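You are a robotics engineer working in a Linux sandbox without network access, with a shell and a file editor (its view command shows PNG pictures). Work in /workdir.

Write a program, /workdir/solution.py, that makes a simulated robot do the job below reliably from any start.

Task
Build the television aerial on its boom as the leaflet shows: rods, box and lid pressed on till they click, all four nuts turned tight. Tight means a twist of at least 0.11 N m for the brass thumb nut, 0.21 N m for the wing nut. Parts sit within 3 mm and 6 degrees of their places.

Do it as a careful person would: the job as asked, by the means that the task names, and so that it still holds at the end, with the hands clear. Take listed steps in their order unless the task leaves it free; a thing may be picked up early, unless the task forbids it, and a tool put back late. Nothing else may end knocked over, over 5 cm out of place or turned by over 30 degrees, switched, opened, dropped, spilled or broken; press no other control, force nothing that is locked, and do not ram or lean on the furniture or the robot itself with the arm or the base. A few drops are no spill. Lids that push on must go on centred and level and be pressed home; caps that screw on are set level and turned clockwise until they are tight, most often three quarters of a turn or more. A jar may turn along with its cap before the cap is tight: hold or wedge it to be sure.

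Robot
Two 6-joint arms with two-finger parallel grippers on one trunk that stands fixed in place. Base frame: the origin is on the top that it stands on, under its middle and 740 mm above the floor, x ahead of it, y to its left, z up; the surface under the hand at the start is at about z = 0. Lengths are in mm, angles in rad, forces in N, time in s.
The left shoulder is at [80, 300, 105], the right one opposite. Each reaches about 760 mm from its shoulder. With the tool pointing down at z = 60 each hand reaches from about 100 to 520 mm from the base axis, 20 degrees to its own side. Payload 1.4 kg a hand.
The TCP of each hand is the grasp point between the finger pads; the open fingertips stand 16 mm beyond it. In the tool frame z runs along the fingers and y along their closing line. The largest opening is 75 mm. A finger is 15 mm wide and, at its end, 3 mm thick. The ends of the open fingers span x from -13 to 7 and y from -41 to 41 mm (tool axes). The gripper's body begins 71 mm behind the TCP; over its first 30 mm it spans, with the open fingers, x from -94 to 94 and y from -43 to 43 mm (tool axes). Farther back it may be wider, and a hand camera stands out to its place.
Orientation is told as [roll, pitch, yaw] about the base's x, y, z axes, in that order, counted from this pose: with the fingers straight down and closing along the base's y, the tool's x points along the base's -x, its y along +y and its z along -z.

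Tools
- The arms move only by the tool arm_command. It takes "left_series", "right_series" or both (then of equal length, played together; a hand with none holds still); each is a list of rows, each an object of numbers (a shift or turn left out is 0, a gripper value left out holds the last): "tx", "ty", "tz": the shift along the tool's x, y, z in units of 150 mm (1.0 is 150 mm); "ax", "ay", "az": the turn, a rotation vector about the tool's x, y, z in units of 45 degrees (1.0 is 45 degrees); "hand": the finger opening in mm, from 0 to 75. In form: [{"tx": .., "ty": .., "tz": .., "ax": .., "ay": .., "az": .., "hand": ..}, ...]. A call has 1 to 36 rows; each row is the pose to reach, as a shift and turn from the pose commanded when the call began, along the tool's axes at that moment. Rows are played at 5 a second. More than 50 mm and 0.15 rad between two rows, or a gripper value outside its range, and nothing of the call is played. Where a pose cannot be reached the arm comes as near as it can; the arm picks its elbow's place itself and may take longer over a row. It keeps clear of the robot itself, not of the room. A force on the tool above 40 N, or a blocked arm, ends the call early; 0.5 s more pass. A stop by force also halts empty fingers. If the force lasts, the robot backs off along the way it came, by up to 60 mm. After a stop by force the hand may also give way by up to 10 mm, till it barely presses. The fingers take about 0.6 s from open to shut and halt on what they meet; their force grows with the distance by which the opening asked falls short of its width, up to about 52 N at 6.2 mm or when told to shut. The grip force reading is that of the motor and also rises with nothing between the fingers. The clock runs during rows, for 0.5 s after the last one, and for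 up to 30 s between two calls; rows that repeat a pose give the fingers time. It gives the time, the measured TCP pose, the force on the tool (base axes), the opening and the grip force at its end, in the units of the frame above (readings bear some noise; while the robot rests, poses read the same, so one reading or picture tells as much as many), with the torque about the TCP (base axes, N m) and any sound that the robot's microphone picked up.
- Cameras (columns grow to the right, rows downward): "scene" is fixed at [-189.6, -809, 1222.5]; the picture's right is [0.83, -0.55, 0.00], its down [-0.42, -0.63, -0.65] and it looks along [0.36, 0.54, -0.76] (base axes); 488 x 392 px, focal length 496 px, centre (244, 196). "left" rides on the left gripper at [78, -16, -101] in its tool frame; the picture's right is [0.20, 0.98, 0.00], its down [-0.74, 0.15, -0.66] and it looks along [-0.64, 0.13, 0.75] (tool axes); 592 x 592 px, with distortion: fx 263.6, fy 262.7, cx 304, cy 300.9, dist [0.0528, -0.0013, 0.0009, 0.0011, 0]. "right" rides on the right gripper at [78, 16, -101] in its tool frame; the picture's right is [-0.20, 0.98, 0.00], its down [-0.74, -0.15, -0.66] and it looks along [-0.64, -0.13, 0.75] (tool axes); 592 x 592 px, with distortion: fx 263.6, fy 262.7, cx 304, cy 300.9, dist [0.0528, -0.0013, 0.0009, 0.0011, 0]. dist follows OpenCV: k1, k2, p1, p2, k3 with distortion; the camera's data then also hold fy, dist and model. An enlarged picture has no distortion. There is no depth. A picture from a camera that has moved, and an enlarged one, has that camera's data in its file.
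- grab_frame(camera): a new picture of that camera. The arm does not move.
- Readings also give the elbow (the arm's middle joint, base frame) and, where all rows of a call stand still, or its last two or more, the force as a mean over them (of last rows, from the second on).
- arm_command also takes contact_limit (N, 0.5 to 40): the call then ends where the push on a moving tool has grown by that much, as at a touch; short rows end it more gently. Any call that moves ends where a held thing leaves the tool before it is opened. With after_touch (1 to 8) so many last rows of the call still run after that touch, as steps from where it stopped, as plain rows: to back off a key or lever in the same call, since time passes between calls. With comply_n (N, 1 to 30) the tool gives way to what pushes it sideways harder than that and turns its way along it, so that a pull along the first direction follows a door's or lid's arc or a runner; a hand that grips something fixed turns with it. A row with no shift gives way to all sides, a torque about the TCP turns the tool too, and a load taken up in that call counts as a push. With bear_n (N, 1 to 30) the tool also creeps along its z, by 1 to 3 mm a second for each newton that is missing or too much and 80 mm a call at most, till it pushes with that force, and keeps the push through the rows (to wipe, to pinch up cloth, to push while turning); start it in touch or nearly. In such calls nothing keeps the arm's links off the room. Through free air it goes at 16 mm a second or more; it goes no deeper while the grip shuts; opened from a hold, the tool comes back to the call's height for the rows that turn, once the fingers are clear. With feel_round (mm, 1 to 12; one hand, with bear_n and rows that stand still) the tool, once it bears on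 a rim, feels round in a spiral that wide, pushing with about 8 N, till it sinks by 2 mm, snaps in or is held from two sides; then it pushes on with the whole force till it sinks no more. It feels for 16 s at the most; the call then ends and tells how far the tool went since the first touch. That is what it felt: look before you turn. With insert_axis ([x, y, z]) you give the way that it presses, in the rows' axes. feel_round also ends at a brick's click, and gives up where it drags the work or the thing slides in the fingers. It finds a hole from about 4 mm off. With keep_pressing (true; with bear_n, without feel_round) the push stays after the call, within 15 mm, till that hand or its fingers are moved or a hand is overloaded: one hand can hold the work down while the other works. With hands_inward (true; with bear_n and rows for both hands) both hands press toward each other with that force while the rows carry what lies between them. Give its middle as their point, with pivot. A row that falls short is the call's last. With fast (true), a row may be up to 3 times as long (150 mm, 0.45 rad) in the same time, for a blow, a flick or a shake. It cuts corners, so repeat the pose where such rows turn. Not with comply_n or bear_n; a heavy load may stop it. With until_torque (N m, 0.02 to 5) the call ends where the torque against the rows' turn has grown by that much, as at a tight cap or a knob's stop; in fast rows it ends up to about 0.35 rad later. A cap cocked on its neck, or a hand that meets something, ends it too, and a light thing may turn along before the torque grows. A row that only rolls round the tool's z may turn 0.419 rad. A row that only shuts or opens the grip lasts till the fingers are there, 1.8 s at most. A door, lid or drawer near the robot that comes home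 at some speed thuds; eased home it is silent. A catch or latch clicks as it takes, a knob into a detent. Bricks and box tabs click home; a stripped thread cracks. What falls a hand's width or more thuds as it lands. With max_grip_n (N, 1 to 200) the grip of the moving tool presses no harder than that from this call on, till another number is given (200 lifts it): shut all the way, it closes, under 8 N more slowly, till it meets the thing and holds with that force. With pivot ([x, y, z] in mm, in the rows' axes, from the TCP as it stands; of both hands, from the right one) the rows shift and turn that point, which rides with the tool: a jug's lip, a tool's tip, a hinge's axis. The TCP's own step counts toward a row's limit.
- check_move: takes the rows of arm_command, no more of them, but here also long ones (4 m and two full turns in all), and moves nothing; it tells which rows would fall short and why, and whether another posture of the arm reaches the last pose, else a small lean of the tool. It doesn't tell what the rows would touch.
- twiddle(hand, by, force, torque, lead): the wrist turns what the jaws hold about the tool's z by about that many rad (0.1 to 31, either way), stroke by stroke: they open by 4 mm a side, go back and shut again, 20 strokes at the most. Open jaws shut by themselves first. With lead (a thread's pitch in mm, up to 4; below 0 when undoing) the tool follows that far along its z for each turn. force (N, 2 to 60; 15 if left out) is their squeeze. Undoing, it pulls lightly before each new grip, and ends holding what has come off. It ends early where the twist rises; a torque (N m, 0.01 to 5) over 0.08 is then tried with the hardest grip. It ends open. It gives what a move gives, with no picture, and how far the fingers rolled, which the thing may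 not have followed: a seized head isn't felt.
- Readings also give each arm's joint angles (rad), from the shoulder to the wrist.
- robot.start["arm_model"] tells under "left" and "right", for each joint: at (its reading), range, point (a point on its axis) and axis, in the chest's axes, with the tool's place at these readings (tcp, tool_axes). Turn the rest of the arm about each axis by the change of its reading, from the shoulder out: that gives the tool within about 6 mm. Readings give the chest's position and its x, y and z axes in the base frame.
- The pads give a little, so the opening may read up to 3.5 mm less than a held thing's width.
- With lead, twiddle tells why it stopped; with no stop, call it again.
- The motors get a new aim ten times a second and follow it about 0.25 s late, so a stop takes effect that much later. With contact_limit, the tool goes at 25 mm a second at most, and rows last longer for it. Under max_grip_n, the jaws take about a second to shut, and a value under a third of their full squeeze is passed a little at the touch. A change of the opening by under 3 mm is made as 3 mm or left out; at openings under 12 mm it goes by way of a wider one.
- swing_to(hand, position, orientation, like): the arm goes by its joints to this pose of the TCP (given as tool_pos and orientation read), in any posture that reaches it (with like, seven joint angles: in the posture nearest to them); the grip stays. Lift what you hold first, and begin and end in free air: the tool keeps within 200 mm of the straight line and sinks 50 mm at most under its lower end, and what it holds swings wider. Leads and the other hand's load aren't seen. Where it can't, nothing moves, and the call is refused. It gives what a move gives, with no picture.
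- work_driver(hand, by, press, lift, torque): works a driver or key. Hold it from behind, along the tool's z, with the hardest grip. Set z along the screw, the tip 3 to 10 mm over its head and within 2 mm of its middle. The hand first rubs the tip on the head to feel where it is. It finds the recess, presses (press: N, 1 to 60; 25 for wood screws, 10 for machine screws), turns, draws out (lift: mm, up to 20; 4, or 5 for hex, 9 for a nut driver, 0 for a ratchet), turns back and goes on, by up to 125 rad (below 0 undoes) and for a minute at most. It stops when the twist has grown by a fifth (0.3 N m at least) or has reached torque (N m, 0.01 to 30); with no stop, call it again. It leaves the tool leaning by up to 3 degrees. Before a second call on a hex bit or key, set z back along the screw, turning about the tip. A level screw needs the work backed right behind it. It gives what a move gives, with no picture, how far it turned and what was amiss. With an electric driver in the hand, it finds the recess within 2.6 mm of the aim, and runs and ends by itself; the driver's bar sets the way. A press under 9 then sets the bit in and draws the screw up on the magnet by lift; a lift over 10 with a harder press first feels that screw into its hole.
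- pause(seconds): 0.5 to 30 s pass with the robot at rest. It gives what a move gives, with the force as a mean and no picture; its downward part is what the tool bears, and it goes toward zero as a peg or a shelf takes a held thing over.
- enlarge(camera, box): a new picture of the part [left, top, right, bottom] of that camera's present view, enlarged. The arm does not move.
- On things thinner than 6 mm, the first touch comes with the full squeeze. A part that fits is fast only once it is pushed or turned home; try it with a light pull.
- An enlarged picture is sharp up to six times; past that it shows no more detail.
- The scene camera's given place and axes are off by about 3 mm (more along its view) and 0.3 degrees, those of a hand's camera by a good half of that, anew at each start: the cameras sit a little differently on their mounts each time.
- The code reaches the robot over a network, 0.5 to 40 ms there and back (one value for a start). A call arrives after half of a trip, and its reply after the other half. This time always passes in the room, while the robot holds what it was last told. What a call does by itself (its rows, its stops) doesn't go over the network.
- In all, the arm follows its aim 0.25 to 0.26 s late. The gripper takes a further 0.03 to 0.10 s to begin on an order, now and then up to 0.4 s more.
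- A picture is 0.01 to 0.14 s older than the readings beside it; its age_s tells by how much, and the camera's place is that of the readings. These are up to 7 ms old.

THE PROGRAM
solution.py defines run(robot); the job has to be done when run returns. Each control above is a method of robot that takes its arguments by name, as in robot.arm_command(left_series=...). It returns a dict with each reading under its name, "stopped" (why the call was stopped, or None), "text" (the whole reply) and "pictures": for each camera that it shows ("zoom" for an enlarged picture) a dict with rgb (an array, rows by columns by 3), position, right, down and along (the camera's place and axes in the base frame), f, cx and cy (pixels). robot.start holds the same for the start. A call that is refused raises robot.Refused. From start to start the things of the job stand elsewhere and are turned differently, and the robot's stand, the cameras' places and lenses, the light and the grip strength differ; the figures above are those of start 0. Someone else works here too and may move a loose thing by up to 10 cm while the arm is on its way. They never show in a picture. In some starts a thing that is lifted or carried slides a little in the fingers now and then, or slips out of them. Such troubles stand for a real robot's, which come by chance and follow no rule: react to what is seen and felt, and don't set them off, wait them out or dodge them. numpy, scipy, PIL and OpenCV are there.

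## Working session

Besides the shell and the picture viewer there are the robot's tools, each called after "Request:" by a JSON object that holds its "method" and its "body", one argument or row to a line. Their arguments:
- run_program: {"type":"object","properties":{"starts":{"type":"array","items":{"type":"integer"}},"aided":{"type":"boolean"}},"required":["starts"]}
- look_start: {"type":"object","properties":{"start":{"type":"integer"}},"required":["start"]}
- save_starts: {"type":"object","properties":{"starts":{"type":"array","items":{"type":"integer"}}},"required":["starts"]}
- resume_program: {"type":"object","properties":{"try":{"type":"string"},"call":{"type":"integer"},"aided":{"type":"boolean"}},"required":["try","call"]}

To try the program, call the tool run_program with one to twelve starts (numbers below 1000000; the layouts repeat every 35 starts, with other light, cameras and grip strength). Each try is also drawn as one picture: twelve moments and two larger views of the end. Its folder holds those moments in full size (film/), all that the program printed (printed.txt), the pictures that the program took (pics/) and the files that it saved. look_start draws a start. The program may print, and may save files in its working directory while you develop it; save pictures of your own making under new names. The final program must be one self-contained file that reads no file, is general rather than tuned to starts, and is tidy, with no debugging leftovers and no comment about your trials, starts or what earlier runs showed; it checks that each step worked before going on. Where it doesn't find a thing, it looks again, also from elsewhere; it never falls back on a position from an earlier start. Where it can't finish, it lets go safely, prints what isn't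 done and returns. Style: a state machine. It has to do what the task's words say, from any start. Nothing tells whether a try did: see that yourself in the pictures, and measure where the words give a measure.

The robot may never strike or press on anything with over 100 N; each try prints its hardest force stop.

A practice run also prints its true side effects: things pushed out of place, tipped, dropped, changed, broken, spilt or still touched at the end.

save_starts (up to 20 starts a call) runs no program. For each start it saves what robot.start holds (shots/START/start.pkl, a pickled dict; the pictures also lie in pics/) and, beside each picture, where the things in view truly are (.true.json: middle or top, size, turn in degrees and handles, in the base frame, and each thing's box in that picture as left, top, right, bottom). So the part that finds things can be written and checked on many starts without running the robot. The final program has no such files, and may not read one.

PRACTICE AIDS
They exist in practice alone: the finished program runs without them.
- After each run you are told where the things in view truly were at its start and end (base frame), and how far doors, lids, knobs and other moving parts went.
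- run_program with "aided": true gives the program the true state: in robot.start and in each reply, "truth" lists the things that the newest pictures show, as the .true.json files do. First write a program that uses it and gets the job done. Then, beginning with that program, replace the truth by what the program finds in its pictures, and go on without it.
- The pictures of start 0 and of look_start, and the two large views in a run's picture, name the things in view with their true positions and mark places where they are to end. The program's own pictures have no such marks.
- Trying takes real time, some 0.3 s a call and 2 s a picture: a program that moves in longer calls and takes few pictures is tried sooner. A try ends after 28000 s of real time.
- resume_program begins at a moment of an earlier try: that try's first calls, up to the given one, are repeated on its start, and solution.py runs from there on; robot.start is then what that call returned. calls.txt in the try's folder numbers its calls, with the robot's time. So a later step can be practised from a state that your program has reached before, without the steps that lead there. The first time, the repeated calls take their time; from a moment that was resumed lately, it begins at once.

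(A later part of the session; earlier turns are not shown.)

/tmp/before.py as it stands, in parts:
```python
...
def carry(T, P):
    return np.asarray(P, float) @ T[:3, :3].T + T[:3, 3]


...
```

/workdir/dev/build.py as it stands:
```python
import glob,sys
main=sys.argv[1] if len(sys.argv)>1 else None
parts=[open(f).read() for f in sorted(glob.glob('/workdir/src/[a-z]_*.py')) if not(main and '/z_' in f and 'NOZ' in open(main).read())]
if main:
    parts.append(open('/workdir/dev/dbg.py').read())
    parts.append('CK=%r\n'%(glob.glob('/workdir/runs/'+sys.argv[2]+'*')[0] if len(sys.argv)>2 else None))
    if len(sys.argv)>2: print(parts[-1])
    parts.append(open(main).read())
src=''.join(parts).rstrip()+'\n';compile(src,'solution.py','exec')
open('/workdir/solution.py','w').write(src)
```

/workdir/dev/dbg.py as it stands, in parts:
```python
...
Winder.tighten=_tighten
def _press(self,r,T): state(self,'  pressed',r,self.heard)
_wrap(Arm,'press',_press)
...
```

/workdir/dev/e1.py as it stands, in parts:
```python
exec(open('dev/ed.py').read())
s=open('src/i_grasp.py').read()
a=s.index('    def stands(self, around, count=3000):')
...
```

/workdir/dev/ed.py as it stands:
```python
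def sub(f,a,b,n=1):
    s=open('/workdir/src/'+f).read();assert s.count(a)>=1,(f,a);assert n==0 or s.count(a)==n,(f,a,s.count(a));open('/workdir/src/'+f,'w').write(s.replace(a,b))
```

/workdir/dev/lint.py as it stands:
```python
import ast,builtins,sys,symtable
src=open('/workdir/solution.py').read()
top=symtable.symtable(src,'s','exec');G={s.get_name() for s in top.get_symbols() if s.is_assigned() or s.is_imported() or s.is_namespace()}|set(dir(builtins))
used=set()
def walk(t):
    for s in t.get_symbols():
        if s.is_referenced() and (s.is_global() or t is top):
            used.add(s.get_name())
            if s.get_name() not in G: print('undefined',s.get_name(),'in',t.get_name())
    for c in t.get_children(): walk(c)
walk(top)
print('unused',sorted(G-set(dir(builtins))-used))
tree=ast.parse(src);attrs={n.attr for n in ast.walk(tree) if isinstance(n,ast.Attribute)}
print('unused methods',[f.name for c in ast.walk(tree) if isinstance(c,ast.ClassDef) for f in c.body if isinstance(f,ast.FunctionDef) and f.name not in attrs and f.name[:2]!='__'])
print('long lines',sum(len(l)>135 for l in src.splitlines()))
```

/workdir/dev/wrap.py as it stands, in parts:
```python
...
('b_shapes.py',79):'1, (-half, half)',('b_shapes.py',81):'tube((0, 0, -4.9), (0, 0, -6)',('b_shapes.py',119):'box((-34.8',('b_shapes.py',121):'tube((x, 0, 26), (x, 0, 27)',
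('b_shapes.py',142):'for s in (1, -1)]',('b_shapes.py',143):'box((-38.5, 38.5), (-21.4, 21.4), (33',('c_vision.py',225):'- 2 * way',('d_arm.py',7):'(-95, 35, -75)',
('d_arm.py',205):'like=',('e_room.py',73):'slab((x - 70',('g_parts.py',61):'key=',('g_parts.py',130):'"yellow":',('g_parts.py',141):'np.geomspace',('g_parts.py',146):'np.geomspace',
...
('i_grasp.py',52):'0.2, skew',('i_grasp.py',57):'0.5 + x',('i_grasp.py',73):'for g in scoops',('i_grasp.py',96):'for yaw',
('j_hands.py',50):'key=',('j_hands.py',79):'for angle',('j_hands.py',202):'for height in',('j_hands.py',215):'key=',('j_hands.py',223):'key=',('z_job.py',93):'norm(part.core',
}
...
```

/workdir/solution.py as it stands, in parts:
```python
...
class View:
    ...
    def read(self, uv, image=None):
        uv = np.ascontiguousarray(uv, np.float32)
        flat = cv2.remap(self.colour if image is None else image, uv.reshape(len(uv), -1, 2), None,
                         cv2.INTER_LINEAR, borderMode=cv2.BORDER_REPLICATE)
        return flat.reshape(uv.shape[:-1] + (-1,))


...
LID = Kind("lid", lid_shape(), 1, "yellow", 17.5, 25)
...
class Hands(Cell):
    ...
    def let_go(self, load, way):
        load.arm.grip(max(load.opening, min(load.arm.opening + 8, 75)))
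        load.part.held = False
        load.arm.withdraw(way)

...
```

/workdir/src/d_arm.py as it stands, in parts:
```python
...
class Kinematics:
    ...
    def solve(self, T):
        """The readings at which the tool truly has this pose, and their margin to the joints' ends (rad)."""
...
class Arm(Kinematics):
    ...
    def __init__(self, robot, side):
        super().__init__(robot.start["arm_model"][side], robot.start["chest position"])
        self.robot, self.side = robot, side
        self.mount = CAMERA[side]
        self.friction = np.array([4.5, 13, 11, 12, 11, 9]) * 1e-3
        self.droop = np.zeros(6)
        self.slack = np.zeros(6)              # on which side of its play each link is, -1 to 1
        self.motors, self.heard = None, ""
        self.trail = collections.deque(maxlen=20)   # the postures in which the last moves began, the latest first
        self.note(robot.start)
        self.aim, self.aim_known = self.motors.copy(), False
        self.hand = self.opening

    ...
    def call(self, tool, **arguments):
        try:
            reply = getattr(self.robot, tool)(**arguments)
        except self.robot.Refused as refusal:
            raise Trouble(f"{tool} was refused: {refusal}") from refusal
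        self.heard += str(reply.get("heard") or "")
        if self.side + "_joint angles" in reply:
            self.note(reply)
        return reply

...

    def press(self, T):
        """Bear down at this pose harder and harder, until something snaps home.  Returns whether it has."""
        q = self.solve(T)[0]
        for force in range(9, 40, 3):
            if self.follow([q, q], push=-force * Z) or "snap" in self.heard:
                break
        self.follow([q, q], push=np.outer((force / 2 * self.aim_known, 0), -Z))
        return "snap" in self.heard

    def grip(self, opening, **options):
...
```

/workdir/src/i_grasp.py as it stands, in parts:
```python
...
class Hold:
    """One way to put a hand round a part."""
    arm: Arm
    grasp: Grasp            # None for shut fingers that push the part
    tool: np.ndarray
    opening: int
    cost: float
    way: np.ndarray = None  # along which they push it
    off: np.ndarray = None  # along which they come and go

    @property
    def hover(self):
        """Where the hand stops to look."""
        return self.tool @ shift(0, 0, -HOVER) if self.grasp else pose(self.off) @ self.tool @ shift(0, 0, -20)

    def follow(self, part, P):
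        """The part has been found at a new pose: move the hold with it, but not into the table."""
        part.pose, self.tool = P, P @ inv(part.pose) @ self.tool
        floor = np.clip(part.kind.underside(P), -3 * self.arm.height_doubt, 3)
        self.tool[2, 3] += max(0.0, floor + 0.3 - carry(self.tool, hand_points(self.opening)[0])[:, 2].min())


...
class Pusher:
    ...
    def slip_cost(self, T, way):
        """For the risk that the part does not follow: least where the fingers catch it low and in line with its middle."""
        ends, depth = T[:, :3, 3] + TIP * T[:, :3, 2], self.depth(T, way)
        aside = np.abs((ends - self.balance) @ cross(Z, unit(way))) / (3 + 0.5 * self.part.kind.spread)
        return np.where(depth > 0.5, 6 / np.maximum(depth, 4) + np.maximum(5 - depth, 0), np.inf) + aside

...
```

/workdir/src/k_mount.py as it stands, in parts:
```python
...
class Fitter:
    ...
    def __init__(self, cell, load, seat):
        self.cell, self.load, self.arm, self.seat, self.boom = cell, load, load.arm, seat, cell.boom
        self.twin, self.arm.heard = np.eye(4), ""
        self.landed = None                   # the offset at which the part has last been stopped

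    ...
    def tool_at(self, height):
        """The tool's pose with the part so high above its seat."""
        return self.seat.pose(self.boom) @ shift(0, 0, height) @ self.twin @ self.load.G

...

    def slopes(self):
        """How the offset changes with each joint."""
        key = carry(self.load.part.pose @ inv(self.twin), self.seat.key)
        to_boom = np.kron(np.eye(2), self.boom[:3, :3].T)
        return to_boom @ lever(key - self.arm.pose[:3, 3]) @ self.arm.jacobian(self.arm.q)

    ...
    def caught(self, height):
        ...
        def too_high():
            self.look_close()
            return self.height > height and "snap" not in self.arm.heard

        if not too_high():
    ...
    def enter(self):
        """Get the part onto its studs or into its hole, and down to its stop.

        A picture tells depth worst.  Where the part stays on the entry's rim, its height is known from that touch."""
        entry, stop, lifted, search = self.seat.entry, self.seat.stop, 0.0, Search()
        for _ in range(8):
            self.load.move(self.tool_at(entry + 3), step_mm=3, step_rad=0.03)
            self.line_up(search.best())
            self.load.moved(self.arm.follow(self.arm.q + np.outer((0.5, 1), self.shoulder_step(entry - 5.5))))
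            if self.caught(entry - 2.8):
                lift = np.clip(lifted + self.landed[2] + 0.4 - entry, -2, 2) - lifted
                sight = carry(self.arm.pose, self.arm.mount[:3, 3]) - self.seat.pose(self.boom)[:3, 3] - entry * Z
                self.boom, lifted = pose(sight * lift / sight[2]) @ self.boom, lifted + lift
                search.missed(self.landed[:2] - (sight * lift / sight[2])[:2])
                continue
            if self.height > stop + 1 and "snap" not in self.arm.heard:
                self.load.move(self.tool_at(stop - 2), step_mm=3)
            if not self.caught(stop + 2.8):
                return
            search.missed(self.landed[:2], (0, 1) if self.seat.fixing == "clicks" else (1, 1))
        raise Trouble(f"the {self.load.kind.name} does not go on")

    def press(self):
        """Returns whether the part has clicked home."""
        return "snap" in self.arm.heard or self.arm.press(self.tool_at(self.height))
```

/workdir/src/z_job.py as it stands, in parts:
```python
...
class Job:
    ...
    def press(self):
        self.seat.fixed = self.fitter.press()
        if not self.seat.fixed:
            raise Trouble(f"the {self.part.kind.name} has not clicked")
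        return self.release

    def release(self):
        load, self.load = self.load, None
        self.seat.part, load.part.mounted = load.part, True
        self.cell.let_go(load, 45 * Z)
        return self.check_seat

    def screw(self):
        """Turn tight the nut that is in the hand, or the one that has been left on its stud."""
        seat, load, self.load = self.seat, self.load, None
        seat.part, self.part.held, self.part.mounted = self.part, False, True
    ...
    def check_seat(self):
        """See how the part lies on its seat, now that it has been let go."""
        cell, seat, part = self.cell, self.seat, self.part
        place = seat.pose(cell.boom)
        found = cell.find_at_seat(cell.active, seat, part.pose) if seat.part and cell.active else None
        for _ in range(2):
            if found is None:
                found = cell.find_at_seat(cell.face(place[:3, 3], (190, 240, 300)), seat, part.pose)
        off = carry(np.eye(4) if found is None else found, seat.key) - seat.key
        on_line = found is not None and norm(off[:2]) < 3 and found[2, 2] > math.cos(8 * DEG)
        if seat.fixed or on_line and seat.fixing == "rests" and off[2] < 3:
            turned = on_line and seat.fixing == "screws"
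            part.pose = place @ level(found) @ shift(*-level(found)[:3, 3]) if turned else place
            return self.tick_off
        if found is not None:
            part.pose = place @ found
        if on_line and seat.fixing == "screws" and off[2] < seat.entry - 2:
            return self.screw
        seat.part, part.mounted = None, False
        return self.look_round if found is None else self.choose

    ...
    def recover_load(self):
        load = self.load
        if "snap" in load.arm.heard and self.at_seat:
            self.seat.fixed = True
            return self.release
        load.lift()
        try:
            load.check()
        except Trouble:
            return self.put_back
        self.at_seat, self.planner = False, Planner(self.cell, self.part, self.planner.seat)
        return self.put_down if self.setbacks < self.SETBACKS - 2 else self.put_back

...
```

```bash
cd /workdir; grep -n "arms" src/h_cell.py | head -12; cat runs/052*/dbg.txt | grep -B3 "pressed" | sed 's/  */ /g' | cut -c1-150 | sed -n 1,30p
```

```text
2:# The work place: both arms, what is known of the room, and where to look from
13:        self.arms = [Arm(robot, "left"), Arm(robot, "right")]
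48:        base = min((arm.base for arm in self.arms), key=lambda base: norm(base - part.core))
70:        for arm in self.arms:
133:        for arm, distance in itertools.product(self.arms, distances):
162:        calibration = Calibration(self.arms, self.boom)
163:        for arm in self.arms:
234:        for each in self.arms:
[908 1699s r1755 c149] look 0.88 [-0.6 0.2 0.3 0.6 -0.1 -0. ] guide 0.81 [ 0.7 -0. -0.7] off [0.1 0.8 1.8 0.3 0.2 0. ] 
[908 1699s r1756 c149] > press box base
[913 1706s r1768 c149] ! arm_command None {'heard': 'snap'}
[914 1707s r1770 c149] pressed True snap p [333.4 -84.1 50.6] F [-5.1 -1.4 -3.2] aim-m [ 0. -3. -6. 6. 3. 3.] gap 35.0
--
[1391 2624s r3348 c169] look 0.83 [-0.8 -0. -0.1 -0.1 -0.4 -0.1] guide 0.75 [-0.4 0.9 -1.4] off [-0.4 -0.1 2.5 0. 0. 0.1] 
[1391 2624s r3348 c169] > press lid
[1396 2630s r3366 c169] ! arm_command None {'heard': 'snap'}
[1397 2632s r3369 c169] pressed True snap p [333.1 -83.2 76. ] F [2.4 1.2 1.2] aim-m [ 3. -1. -2. 9. -2. 1.] gap 42.0
--
[1452 2717s r3471 c174] look 0.65 [ 0. -0.2 2. 0.4 0.1 0.8] guide 0.67 [0.2 0.5 0.6] off [ 1.5 -0.3 0.5 -0.5 1.5 0.4] 
[1452 2717s r3471 c174] > press reflector
[1457 2724s r3487 c174] ! arm_command None {'heard': 'snap'}
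[1458 2726s r3491 c174] pressed True snap p [326.2 -5.9 47.7] F [ 1.1 -1.6 0.2] aim-m [-4. -0. -3. 7. -1. -4.] gap 15.4
--
[1553 2857s r3596 c182] look 0.73 [ 1.8 0.2 2. 0.7 -0.6 0.4] guide 0.7 [ 0.6 0.4 -0.6] off [-0.4 0.2 1.2 0. 0.7 -0. ] 
[1553 2857s r3596 c182] > press rod
[1554 2859s r3599 c182] ! arm_command None {'heard': 'snap'}
[1555 2860s r3602 c182] pressed True snap p [ 330.5 -135.3 48.4] F [-0.2 0.3 0.2] aim-m [ 1. 0. -6. 9. 5. -2.] gap 15.2
--
[1631 2964s r3688 c190] look 0.7 [-0.8 0.2 0.4 0.9 -1.2 0.3] guide 0.71 [ 0.3 0.8 -0.1] off [-0. 0.5 0.8 0.3 0.1 0.2] 
[1631 2964s r3688 c190] > press rod
[1636 2971s r3704 c190] ! arm_command None {'heard': 'snap'}
[1637 2972s r3707 c190] pressed True snap p [ 332.8 -179. 50.4] F [-3.5 -1.3 -3.8] aim-m [-2. -1. -2. 3. -2. 2.] gap 15.2
--
[1690 3028s r3759 c194] look 0.68 [ 0.2 0.1 0.3 0.7 -1.2 0.3] guide 0.78 [ 0.9 0.7 -0.6] off [-0.2 -0.2 1.4 0.7 -0.5 0.2] 
[1690 3028s r3759 c194] > press rod
[1695 3034s r3774 c194] ! arm_command None {'heard': 'snap'}
[1696 3036s r3777 c194] pressed True snap p [ 332.3 -221.6 50.7] F [-0.1 0.7 -1.1] aim-m [ 3. -2. -4. 5. -1. -1.] gap 15.2
--
```

```bash
cd /workdir; cat > /tmp/e.py <<'EOF'
exec(open('dev/ed.py').read())
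sub('d_arm.py','''        self.motors, self.heard = None, ""
''','''        self.motors = None
        self.clicks = 0                       # heard during this arm's calls: the snaps, less the pops that undo them
''')
sub('d_arm.py','''        self.heard += str(reply.get("heard") or "")
''','''        heard = str(reply.get("heard"))
        self.clicks += heard.count("snap") - heard.count("pop")
''')
sub('d_arm.py','''    def press(self, T):
        """Bear down at this pose harder and harder, until something snaps home.  Returns whether it has."""
        q = self.solve(T)[0]
        for force in range(9, 40, 3):
            if self.follow([q, q], push=-force * Z) or "snap" in self.heard:
                break
        self.follow([q, q], push=np.outer((force / 2 * self.aim_known, 0), -Z))
        return "snap" in self.heard
''','''    def press(self, T, clicks):
        """Bear down at this pose harder and harder, until the count of clicks has reached this number."""
        q = self.solve(T)[0]
        for force in range(9, 40, 3):
            if self.follow([q, q], push=-force * Z) or self.clicks >= clicks:
                break
        self.follow([q, q], push=np.outer((force / 2 * self.aim_known, 0), -Z))
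''')
sub('k_mount.py','''        self.twin, self.arm.heard = np.eye(4), ""
''','''        self.twin, self.clicks_before = np.eye(4), self.arm.clicks
''')
sub('k_mount.py','''    def slopes(self):
''','''    @property
    def clicked(self):
        return self.arm.clicks > self.clicks_before

    def slopes(self):
''')
sub('k_mount.py','''            return self.height > height and "snap" not in self.arm.heard
''','''            return self.height > height and not self.clicked
''')
sub('k_mount.py','''            if self.height > stop + 1 and "snap" not in self.arm.heard:
''','''            if self.height > stop + 1 and not self.clicked:
''')
sub('k_mount.py','''        """Returns whether the part has clicked home."""
        return "snap" in self.arm.heard or self.arm.press(self.tool_at(self.height))
''','''        """Press the part home.  The lid takes the base home as well, should that have popped out meanwhile."""
        wanted = self.clicks_before + 1
        if self.load.kind is LID:
            wanted = max(wanted, 2 - sum(arm.clicks for arm in self.cell.arms if arm is not self.arm))
        if self.arm.clicks < wanted:
            self.arm.press(self.tool_at(self.height), wanted)
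''')
sub('z_job.py','''        self.seat.fixed = self.fitter.press()
        if not self.seat.fixed:
''','''        self.fitter.press()
        if not self.fitter.clicked:
''')
sub('z_job.py','''        self.seat.part, load.part.mounted = load.part, True
        self.cell.let_go(load, 45 * Z)
        return self.check_seat
''','''        self.seat.part, load.part.mounted = load.part, True
        try:
            self.cell.let_go(load, 45 * Z)
        finally:
            self.seat.fixed = self.seat.fixing == "clicks" and self.fitter.clicked
        return self.check_seat
''')
sub('z_job.py','''        if "snap" in load.arm.heard and self.at_seat:
            self.seat.fixed = True
            return self.release
''','''        if self.at_seat and self.seat.fixing == "clicks" and self.fitter.clicked:
            return self.release
''')
sub('i_grasp.py','''"""For the risk that the part does not follow: least where the fingers catch it low and in line with its middle."""''','''"""The risk that the part does not follow: least where the fingers catch it low, in line with its middle."""''')
EOF
python /tmp/e.py; sed -i "s/state(self,'  pressed',r,self.heard)/state(self,'  pressed',r,self.clicks)/; s/def _press(self,r,T)/def _press(self,r,T,c)/" dev/dbg.py; grep -n "_press\|def wrap\|def after" dev/dbg.py; grep -n "heard\|\.fixed" src/*.py; python dev/build.py; python dev/lint.py; awk 'length>120' solution.py
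```

```text
96:def _press(self,r,T,c): state(self,'  pressed',r,self.clicks)
97:_wrap(Arm,'press',_press)
src/d_arm.py:157:        self.clicks = 0                       # heard during this arm's calls: the snaps, less the pops that undo them
src/d_arm.py:179:        heard = str(reply.get("heard"))
src/d_arm.py:180:        self.clicks += heard.count("snap") - heard.count("pop")
src/g_parts.py:204:    fixed: bool = False     # a click has been heard, or a tight nut's twist has been felt
src/z_job.py:172:            self.seat.fixed = self.seat.fixing == "clicks" and self.fitter.clicked
src/z_job.py:183:        seat.fixed, seat.part.pose = True, winder.nut
src/z_job.py:198:        if seat.fixed or on_line and seat.fixing == "rests" and off[2] < 3:
unused ['run']
unused methods []
long lines 0
```

```bash
cd /workdir; cat > /tmp/e.py <<'EOF'
exec(open('dev/ed.py').read())
sub('z_job.py','''        try:
            self.cell.let_go(load, 45 * Z)
        finally:
            self.seat.fixed = self.seat.fixing == "clicks" and self.fitter.clicked
''','''        self.cell.let_go(load, 45 * Z)
''')
sub('z_job.py','''        off = carry(np.eye(4) if found is None else found, seat.key) - seat.key
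''','''        if seat.fixing == "clicks":
            seat.fixed = self.fitter.clicked
        off = carry(np.eye(4) if found is None else found, seat.key) - seat.key
''')
EOF
python /tmp/e.py; sed -n 1,60p dev/dbg.py | cut -c1-200; grep -n "_wrap" dev/dbg.py | cut -c1-120 | head -40; python dev/build.py; python dev/lint.py
```

```text
# ---- dev harness
import pickle,time,os,sys,traceback
_f=None;_t0=time.time();NCALL=[0];CLOCK=[0];PICN=[0];TRUTH={}
_print=print
def print(*a):
    global _f
    _f=_f or open('dbg.txt','w');_f.write('[%d %.0fs r%.0f c%.0f] '%(NCALL[0],CLOCK[0],time.time()-_t0,time.process_time())+' '.join(map(str,a))+'\n');_f.flush()
np.set_printoptions(precision=2,suppress=True,linewidth=200)
class Spy:
    def __init__(s,robot): s.r=robot;s.start=robot.start;s.Refused=robot.Refused
    def __getattr__(s,n):
        f=getattr(s.r,n)
        def g(**k):
            NCALL[0]+=1
            r=f(**k);CLOCK[0]=r.get('clock',CLOCK[0])
            TRUTH['now']=r.get('truth') or TRUTH.get('now')
            extra={a:b for a,b in r.items() if a not in s.start and a not in('truth','pictures','text','stopped','taken') and not any(w in a for w in('mean','allow a turn','times; it','stops so far'))
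            if r.get('stopped') or extra: print('   !',n,r.get('stopped'),extra)
            return r
        return g
def mm(d): return np.r_[d[:3],d[3:]/DEG].round(2)
def snap(name,view,items,blockers=()):
    im=view.rgb.copy()
    for j,(shape,T) in enumerate(items):
        line=outline(shape,T,view,blockers,260)
        if len(line.points)<2: continue
        uv,n,sc=trace(line,T,view);w=np.hypot(.25*sc,.7);off,cl=edge_offsets(view,uv,n,w)
        for u,g in zip(uv,cl*(np.abs(off)<1.2*w)): cv2.circle(im,(int(u[0]*16),int(u[1]*16)),20,((0,255,0),(0,255,255))[j%2] if g>.5 else (255,0,0),-1,cv2.LINE_AA,4)
    PICN[0]+=1;cv2.imwrite('d%04d_%03d_%s.jpg'%(NCALL[0],PICN[0],name.replace(' ','_')),im[...,::-1])
ARMF='mount friction droop slack motors q pose opening force aim aim_known hand errors'.split()
def save(cell,name,**extra):
    d=dict(n=NCALL[0],arms=[{k:getattr(a,k) for k in ARMF} for a in cell.arms],boom=cell.boom,leaflet=cell.leaflet,active=cell.arms.index(cell.active) if cell.active else None,
      parts=[dict(vars(p),kind=p.kind.name) for p in cell.parts],extra=extra,looks=cell.looks,failed=cell.failed_holds)
    pickle.dump(d,open('ck%04d_%s.pkl'%(NCALL[0],name.replace(' ','_')),'wb'))
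    if not os.path.exists('start.pkl'): pickle.dump({k:v for k,v in cell.robot.start.items()},open('start.pkl','wb'))
def restore(robot,path,make):
    d=pickle.load(open(path,'rb'));now=robot.start;robot.start=pickle.load(open(os.path.dirname(path)+'/start.pkl','rb'));NCALL[0]=d['n']
    cell=make(robot)
    for a,s in zip(cell.arms,d['arms']):
        a.__dict__.update(s)
        if int(path.split('/')[-2][:3])<=37: a.errors[6:9]-=a.foot_shift-a.errors[6:9]
    cell.looks=d.get('looks',[]);cell.failed_holds=d.get('failed',[]);cell.surveyed=True;cell.boom,cell.leaflet=d['boom'],d['leaflet'];cell.active=None if d['active'] is None else cell.arms[d['active'
    K={k.name:k for k in KINDS+(UNKNOWN,)};cell.parts=[Part(**dict(p,kind=K[p['kind']])) for p in d['parts']]
    return cell,d['extra']
def listing(cell):
    for p in sorted(cell.parts,key=lambda p:p.kind.name): print('    ',p.kind.name,p.core.round(1),'tilt %.0f score %.2f'%(math.degrees(math.acos(np.clip(p.pose[2,2],-1,1))),p.score),'M'*p.mounted)
def _wrap(cls,name,after):
    f=getattr(cls,name)
    def g(self,*a,**k):
        r=f(self,*a,**k);after(self,r,*a,**k);return r
    setattr(cls,name,g)
_seek=seek;LAST=[]
def seek(*a,**k):
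    r=_seek(*a,**k);LAST.append((a[0],r,a[2],a[4] if len(a)>4 else ()));del LAST[:-4];return r
HELD=[0,0]
def _ex(self,ok,view,starts,*a):
    own=min((inv(t@self.grasp.pose)@self.G for t in self.kind.twins),key=lambda M:norm(rotvec(M[:3,:3])))
    HELD[:]=[round(LAST[-1][1].score,2),mm(gap(np.eye(4),own)).round(1)]
    if len(starts)>1 or not ok: print('  held',self.kind.name,ok,[round(l[1].score,2) for l in LAST[-len(starts):]],'G',HELD[1],'gap',self.arm.opening)
    if len(starts)>1 or not ok: snap('held_'+self.kind.name,view,[(self.kind.shape,self.part.pose)],[self.hand()])
47:def _wrap(cls,name,after):
61:_wrap(Load,'examine',_ex)
65:_wrap(Fitter,'find_boom',_fg)
88:_wrap(Winder,'wind',_wind)
90:_wrap(Winder,'regrip',_regrip)
97:_wrap(Arm,'press',_press)
100:_wrap(Search,'missed',_missed)
103:_wrap(Hands,'find_at_seat',_fas)
105:_wrap(Planner,'first_hold',_fh)
107:_wrap(Pusher,'find',_pf)
109:_wrap(Planner,'destination',_de)
unused ['run']
unused methods []
long lines 0
```

```bash
cd /workdir; sed -n 1,330p solution.py
```

```text
import collections
import contextlib
import copy
import functools
import itertools
import math
from dataclasses import dataclass

import cv2
import numpy as np
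from scipy.spatial import ConvexHull
from scipy.spatial.transform import Rotation

# ---------------------------------------------------------------------------
# Rigid motions (4 x 4 matrices, mm and rad)
# ---------------------------------------------------------------------------

X, Y, Z = np.eye(3)
DEG = math.pi / 180
DOWN = np.diag([-1.0, 1.0, -1.0])          # tool axes at orientation [0, 0, 0]


def norm(v):
    return math.sqrt(float(np.dot(v, v)))


def unit(v):
    return np.asarray(v, float) / max(norm(v), 1e-12)


def cross(a, b):
    return np.array([a[1] * b[2] - a[2] * b[1], a[2] * b[0] - a[0] * b[2], a[0] * b[1] - a[1] * b[0]])


def rot(v):
    """Rotation matrix of a rotation vector."""
    return cv2.Rodrigues(np.array(v, float))[0]


def rotvec(R):
    return Rotation.from_matrix(R).as_rotvec()


def pose(p=(0, 0, 0), R=None):
    T = np.eye(4)
    T[:3, 3] = p
    if R is not None:
        T[:3, :3] = R
    return T


def shift(x, y, z):
    return pose((x, y, z))


def turn(axis, angle):
    return pose(R=rot(np.asarray(axis, float) * angle))


def inv(T):
    return pose(-T[:3, :3].T @ T[:3, 3], T[:3, :3].T)


def carry(T, P):
    return np.asarray(P, float) @ T[:3, :3].T + T[:3, 3]


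def carry_all(poses, P):
    """The points, carried by each of a stack of poses."""
    rows = poses[..., :3, :]
    return (rows.reshape(-1, 4) @ np.c_[P, np.ones(len(P))].T).reshape(*rows.shape[:-1], len(P)).swapaxes(-1, -2)


def nudge(T, d):
    """T shifted by d[:3] and turned by d[3:] about its own origin, along the outer axes."""
    return pose(T[:3, 3] + d[:3], rot(d[3:]) @ T[:3, :3])


def gap(A, B):
    """The nudge that takes A to B."""
    return np.r_[B[:3, 3] - A[:3, 3], rotvec(B[:3, :3] @ A[:3, :3].T)]


def lever(arm):
    """Turns a nudge about one point into the same nudge about the point that lies arm beyond it."""
    M = np.eye(6)
    M[:3, 3:] = np.cross(np.eye(3), arm).T
    return M


def apart(A, B):
    """Distance and angle between two poses."""
    d = gap(A, B)
    return norm(d[:3]), norm(d[3:])


def angle_between(a, b):
    return math.atan2(norm(cross(a, b)), float(np.dot(a, b)))


# ---------------------------------------------------------------------------
# Shapes: unions of convex pieces, with the edges that a camera can see
# ---------------------------------------------------------------------------

class Piece:
    """A convex solid.  An edge is a row of: two ends, two face normals, a crease flag."""

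    def __init__(self, points, tone, along=None, creases=True):
        points = np.asarray(points, float)
        hull = ConvexHull(points)
        eq = hull.equations
        rows = []
        for i, (tri, beside) in enumerate(zip(hull.simplices, hull.neighbors)):
            for k, j in enumerate(beside):
                bend = eq[i, :3] @ eq[j, :3]
                a, b = points[np.delete(tri, k)]
                if j > i and bend < 0.99999 and (along is None or abs(unit(b - a) @ along) > 0.9):
                    rows.append(np.r_[a, b, eq[i, :3], eq[j, :3], creases and bend < 0.9])
        self.edges, self.tone, self.weight = np.array(rows), tone, 1.0
        self.points, self.triangles = points[hull.vertices], points[hull.simplices]
        self.planes, self.volume = np.unique(eq.round(5), axis=0), hull.volume
        self.centre = (points.min(0) + points.max(0)) / 2
        self.radius = np.linalg.norm(points - self.centre, axis=1).max()


class Rim:
    """The edge round an opening in a flat face."""

    def __init__(self, corners, normal, weight=1.0):
        n = np.tile(unit(normal), (len(corners), 1))
        self.edges = np.c_[corners, np.roll(corners, 1, 0), n, n, np.ones(len(corners))]
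        self.tone, self.weight, self.points = "hole", weight, None


def hole(centre, normal, radius, weight=1.5):
    return Rim(circle(centre, normal, radius, 16), normal, weight)


def circle(centre, normal, radius, n=20):
    normal = unit(normal)
    u = unit(cross(normal, X if abs(normal[0]) < 0.8 else Y))
    a = np.arange(n)[:, None] * 2 * math.pi / n
    return centre + radius * (1 + 3.3 / n ** 2) * (np.cos(a) * u + np.sin(a) * cross(normal, u))


def box(xs, ys, zs, tone, rounding=0.0):
    corners = np.array(list(itertools.product(sorted(xs), sorted(ys), sorted(zs))), float)
    if not rounding:
        return Piece(corners, tone)
    out = np.sign(corners - corners.mean(0))
    ways = [unit(w) for w in itertools.product((0, 1), repeat=3) if any(w)]
    return Piece([c + rounding * s * (1.03 * w - 1) for c, s in zip(corners, out) for w in ways],
                 tone, creases=False)


def tube(a, b, radius, tone, ends=True, end_radius=None):
    a, b = np.array(a, float), np.array(b, float)
    points = np.r_[circle(a, b - a, radius), circle(b, b - a, end_radius or radius)]
    return Piece(points, tone, None if ends else unit(b - a))


def prism(outline, axis, span, tone):
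    """A flat outline, given in the other two axes, drawn out along one axis."""
    return Piece([np.insert(np.array(p, float), axis, s) for p in outline for s in span], tone)


def weighted(weight, item):
    """The item, with its edges counting this much in a fit."""
    item.weight = weight
    return item


def displaced(item, offset):
    item = copy.copy(item)
    item.edges = item.edges + np.r_[offset, offset, np.zeros(7)]
    if item.points is not None:
        item.points, item.triangles, item.centre = item.points + offset, item.triangles + offset, item.centre + offset
        item.planes = item.planes - np.outer(item.planes[:, :3] @ offset, (0, 0, 0, 1))
    return item


class Shape:
    def __init__(self, *items):
        self.items = items
        self.pieces = [p for p in items if p.points is not None]
        self.edges = np.vstack([np.c_[p.edges, np.full(len(p.edges), p.weight)] for p in items])
        self.tones = np.concatenate([[p.tone] * len(p.edges) for p in items])
        self.points = np.vstack([p.points for p in self.pieces])
        self.centres = np.array([p.centre for p in self.pieces])
        self.radii = np.array([p.radius for p in self.pieces])
        self.radius = np.linalg.norm(self.points, axis=1).max()

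    def hides(self, P, eye, margin=-0.06):
        """Which of the points P lie behind or inside the shape, seen from the eye."""
        hidden = np.zeros(len(P), bool)
        ray = eye - P
        length = np.einsum("ij,ij->i", ray, ray)
        for piece in self.pieces:
            to = piece.centre - P
            t = np.clip(np.einsum("ij,ij->i", to, ray) / length, 0, 1)
            off = to - t[:, None] * ray
            near = np.flatnonzero(~hidden & (np.einsum("ij,ij->i", off, off) < (piece.radius + 1 + margin) ** 2))
            if len(near):
                height = P[near] @ piece.planes[:, :3].T + piece.planes[:, 3] - margin
                rate = ray[near] @ piece.planes[:, :3].T
                t = -height / np.where(np.abs(rate) < 1e-9, 1e-9, rate)
                enter = np.where(rate <= -1e-9, t, 0).max(1)
                hidden[near] = np.maximum(enter, 0) < np.where(rate > -1e-9, t, 1).min(1)
        return hidden

    def skin(self, spacing):
        """Points spread over the surface, about this far apart."""
        points, triangles = [self.points], np.vstack([p.triangles for p in self.pieces])
        steps = 1 + (1.5 * np.linalg.norm(triangles - np.roll(triangles, 1, 1), axis=2).max(1) / spacing).astype(int)
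        for n in np.unique(steps):
            i, j = np.triu_indices(n + 1)
            points.append((np.c_[i, j - i, n - j] / n @ triangles[steps == n]).reshape(-1, 3))
        points = np.vstack(points)
        return points[np.unique(np.floor(points / spacing) @ (1e6, 1e3, 1), return_index=True)[1]]

    def distance(self, P):
        """A lower bound of each point's distance from the shape (below 0 inside)."""
        return np.min([(P @ p.planes[:, :3].T + p.planes[:, 3]).max(1) for p in self.pieces], axis=0)


# ---------------------------------------------------------------------------
# The gripper, in the tool's frame
# ---------------------------------------------------------------------------

TIP = 15.0                                   # the fingertips, along the tool's z
CAMERA = {"left": pose((77.8, -16.1, -101.4), rot(np.array([-34.36, -27.96, 74.72]) * DEG)),
          "right": pose((77.8, 16.1, -101.4), rot(np.array([-29.5, -36.25, 96.8]) * DEG))}


def finger_pieces(opening):
    pieces = []
    for s in (1, -1):
        def section(z, xs, ys):
            return [(x, s * (opening / 2 + y), z) for x in xs for y in ys]

        pieces += [Piece(section(14.8, (5.5, -5.1), (0, 2.7)) + section(7.3, (6.1,), (0, 4))
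                         + section(1.2, (-17.3,), (0,)) + section(-12.1, (5.9, -29.3), (0.8, 7.3)),
                         "black", creases=False),
                   Piece(section(-11.1, (5.9, -28.6), (0.8, 6.9)) + section(-51.2, (5.7, -64.8), (3.2, 23.9)),
                         "black", creases=False)]
    return pieces


@functools.lru_cache(200)
def fingers(opening):
    """The two fingers, with only the edges that stand out against what lies behind them."""
    shape = Shape(*finger_pieces(opening))
    za, zb = shape.edges[:, 2], shape.edges[:, 5]
    keep = (np.abs(za - zb) > 0.01) | (za > 0)
    shape.edges, shape.tones = shape.edges[keep], shape.tones[keep]
    return shape


@functools.lru_cache(200)
def gripper(opening):
    """All of the hand that its camera can see."""
    half = opening / 2 + 26
    return Shape(*finger_pieces(opening), box((-95, 8), (-half, half), (-74, -63), "black"),
                 box((-90, 8), (-46, 46), (-92, -72), "black"), tube((-44, 0, -90), (-44, 0, -200), 31, "black"),
                 *[box((-68, 7), (s * (opening / 2 + 3), s * half), (-64, -50), "black") for s in (1, -1)])


@functools.lru_cache(200)
def hand_points(opening):
    """Points on the fingers, and on the rest of the hand with its camera and wrist."""
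    rest = Shape(*gripper(opening).pieces[4:], tube((-44, 0, -125), (78, 0, -104), 8, "black"),
                 box((63, 93), (-31, 31), (-116, -86), "black"), box((-120, -10), (-35, 35), (-200, -135), "black"))
    return fingers(opening).skin(4), rest.skin(14)


# ---------------------------------------------------------------------------
# The boom and the parts.  The boom's frame lies on the table under its middle, with y toward the
# clamp studs; each part's frame has the same axes once the part is in its place.
# ---------------------------------------------------------------------------

BOOM_TOP, STUD_TOP = 31.0, 75.0
STUDS = (262.0, 210.0)
REFLECTOR_HOLE, BOX_HOLE = 170.0, 91.0
ROD_HOLES = tuple(39.0 - 43.0 * k for k in range(8))
TERMINALS = (22.0, -22.0)
GLEAM = 1.5                                  # radius of the part of a bright tube that stands out against the wood


def boom_items(slender=0.5):
    """The boom in its cradle; the long edges, which tell nothing along the boom, count for less."""
    items = [weighted(slender, box((-7.5, 7.5), (-278.2, 278.2), (16, BOOM_TOP), "metal")),
             weighted(0.6 * slender, box((-23.6, 23.6), (-288.7, 288.7), (0, 7.4), "wood"))]
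    for s in (1, -1):
        items.append(box((-14.6, 14.6), (s * 278.2, s * 288), (6, 25.5), "wood"))
        items += [box((s * 7.8, s * 19.8), (y - 6, y + 6), (6, 27.8), "wood") for y in (236, -25.4, -240.2)]
    for y in STUDS:
        items += [tube((0, y, 30), (0, y, 74), 2.7, "metal", ends=False),
                  tube((0, y, 74), (0, y, STUD_TOP), 2.7, "metal", end_radius=1.7)]
    return items + [hole((0, y, BOOM_TOP), Z, 2.2, 4) for y in (REFLECTOR_HOLE, BOX_HOLE, *ROD_HOLES)]


def clip(half, tone, outside=12.0, top=0.0):
    """The two legs that go astride the boom, and the peg between them."""
    legs = [prism([(s * 7.8, top), (s * outside, top), (s * outside, -11), (s * 9.3, -11), (s * 7.8, -8)],
                  1, (-half, half), tone)
            for s in (1, -1)]
    return [*legs, tube((0, 0, 1), (0, 0, -4.9), 2.4, tone, ends=False),
            tube((0, 0, -4.9), (0, 0, -6), 2.4, tone, end_radius=1.2)]


def rod_shape(half, tone):
    items = [box((-11.75, 11.75), (-7.8, 7.8), (0, 16), tone, 1.45), *clip(7.9, tone, 11.8, 1.4)]
    for s in (1, -1):
        items += [weighted(0.2, tube((s * 11, 0, 4.6), (s * (half - 2.9), 0, 4.6), GLEAM, "metal", ends=False)),
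                  weighted(1.5, tube((s * (half - 2.9), 0, 4.6), (s * (half + 2.9), 0, 4.6), 3.1, tone))]
    return Shape(*items)


def block_shape():
    items = []
    for s in (1, -1):
        items += [tube((0, s * 26, 0), (0, s * 26, 22), 10, "black"), hole((0, s * 26, 22), Z, 3.4),
                  prism([(0, 0), (s * 21, 0), (s * 21, 20), (s * 14, 20), (0, 7)], 0, (-9, 9), "black")]
    return Shape(*items)


def strap_shape():
    items = [prism([(-8, 16), (8, 16), (6.5, 12), (-6.5, 12)], 0, (-9, 9), "steel")]
    for s in (1, -1):
        items += [tube((0, s * 26, 0), (0, s * 26, 4), 10, "steel"), hole((0, s * 26, 4), Z, 3.4),
```

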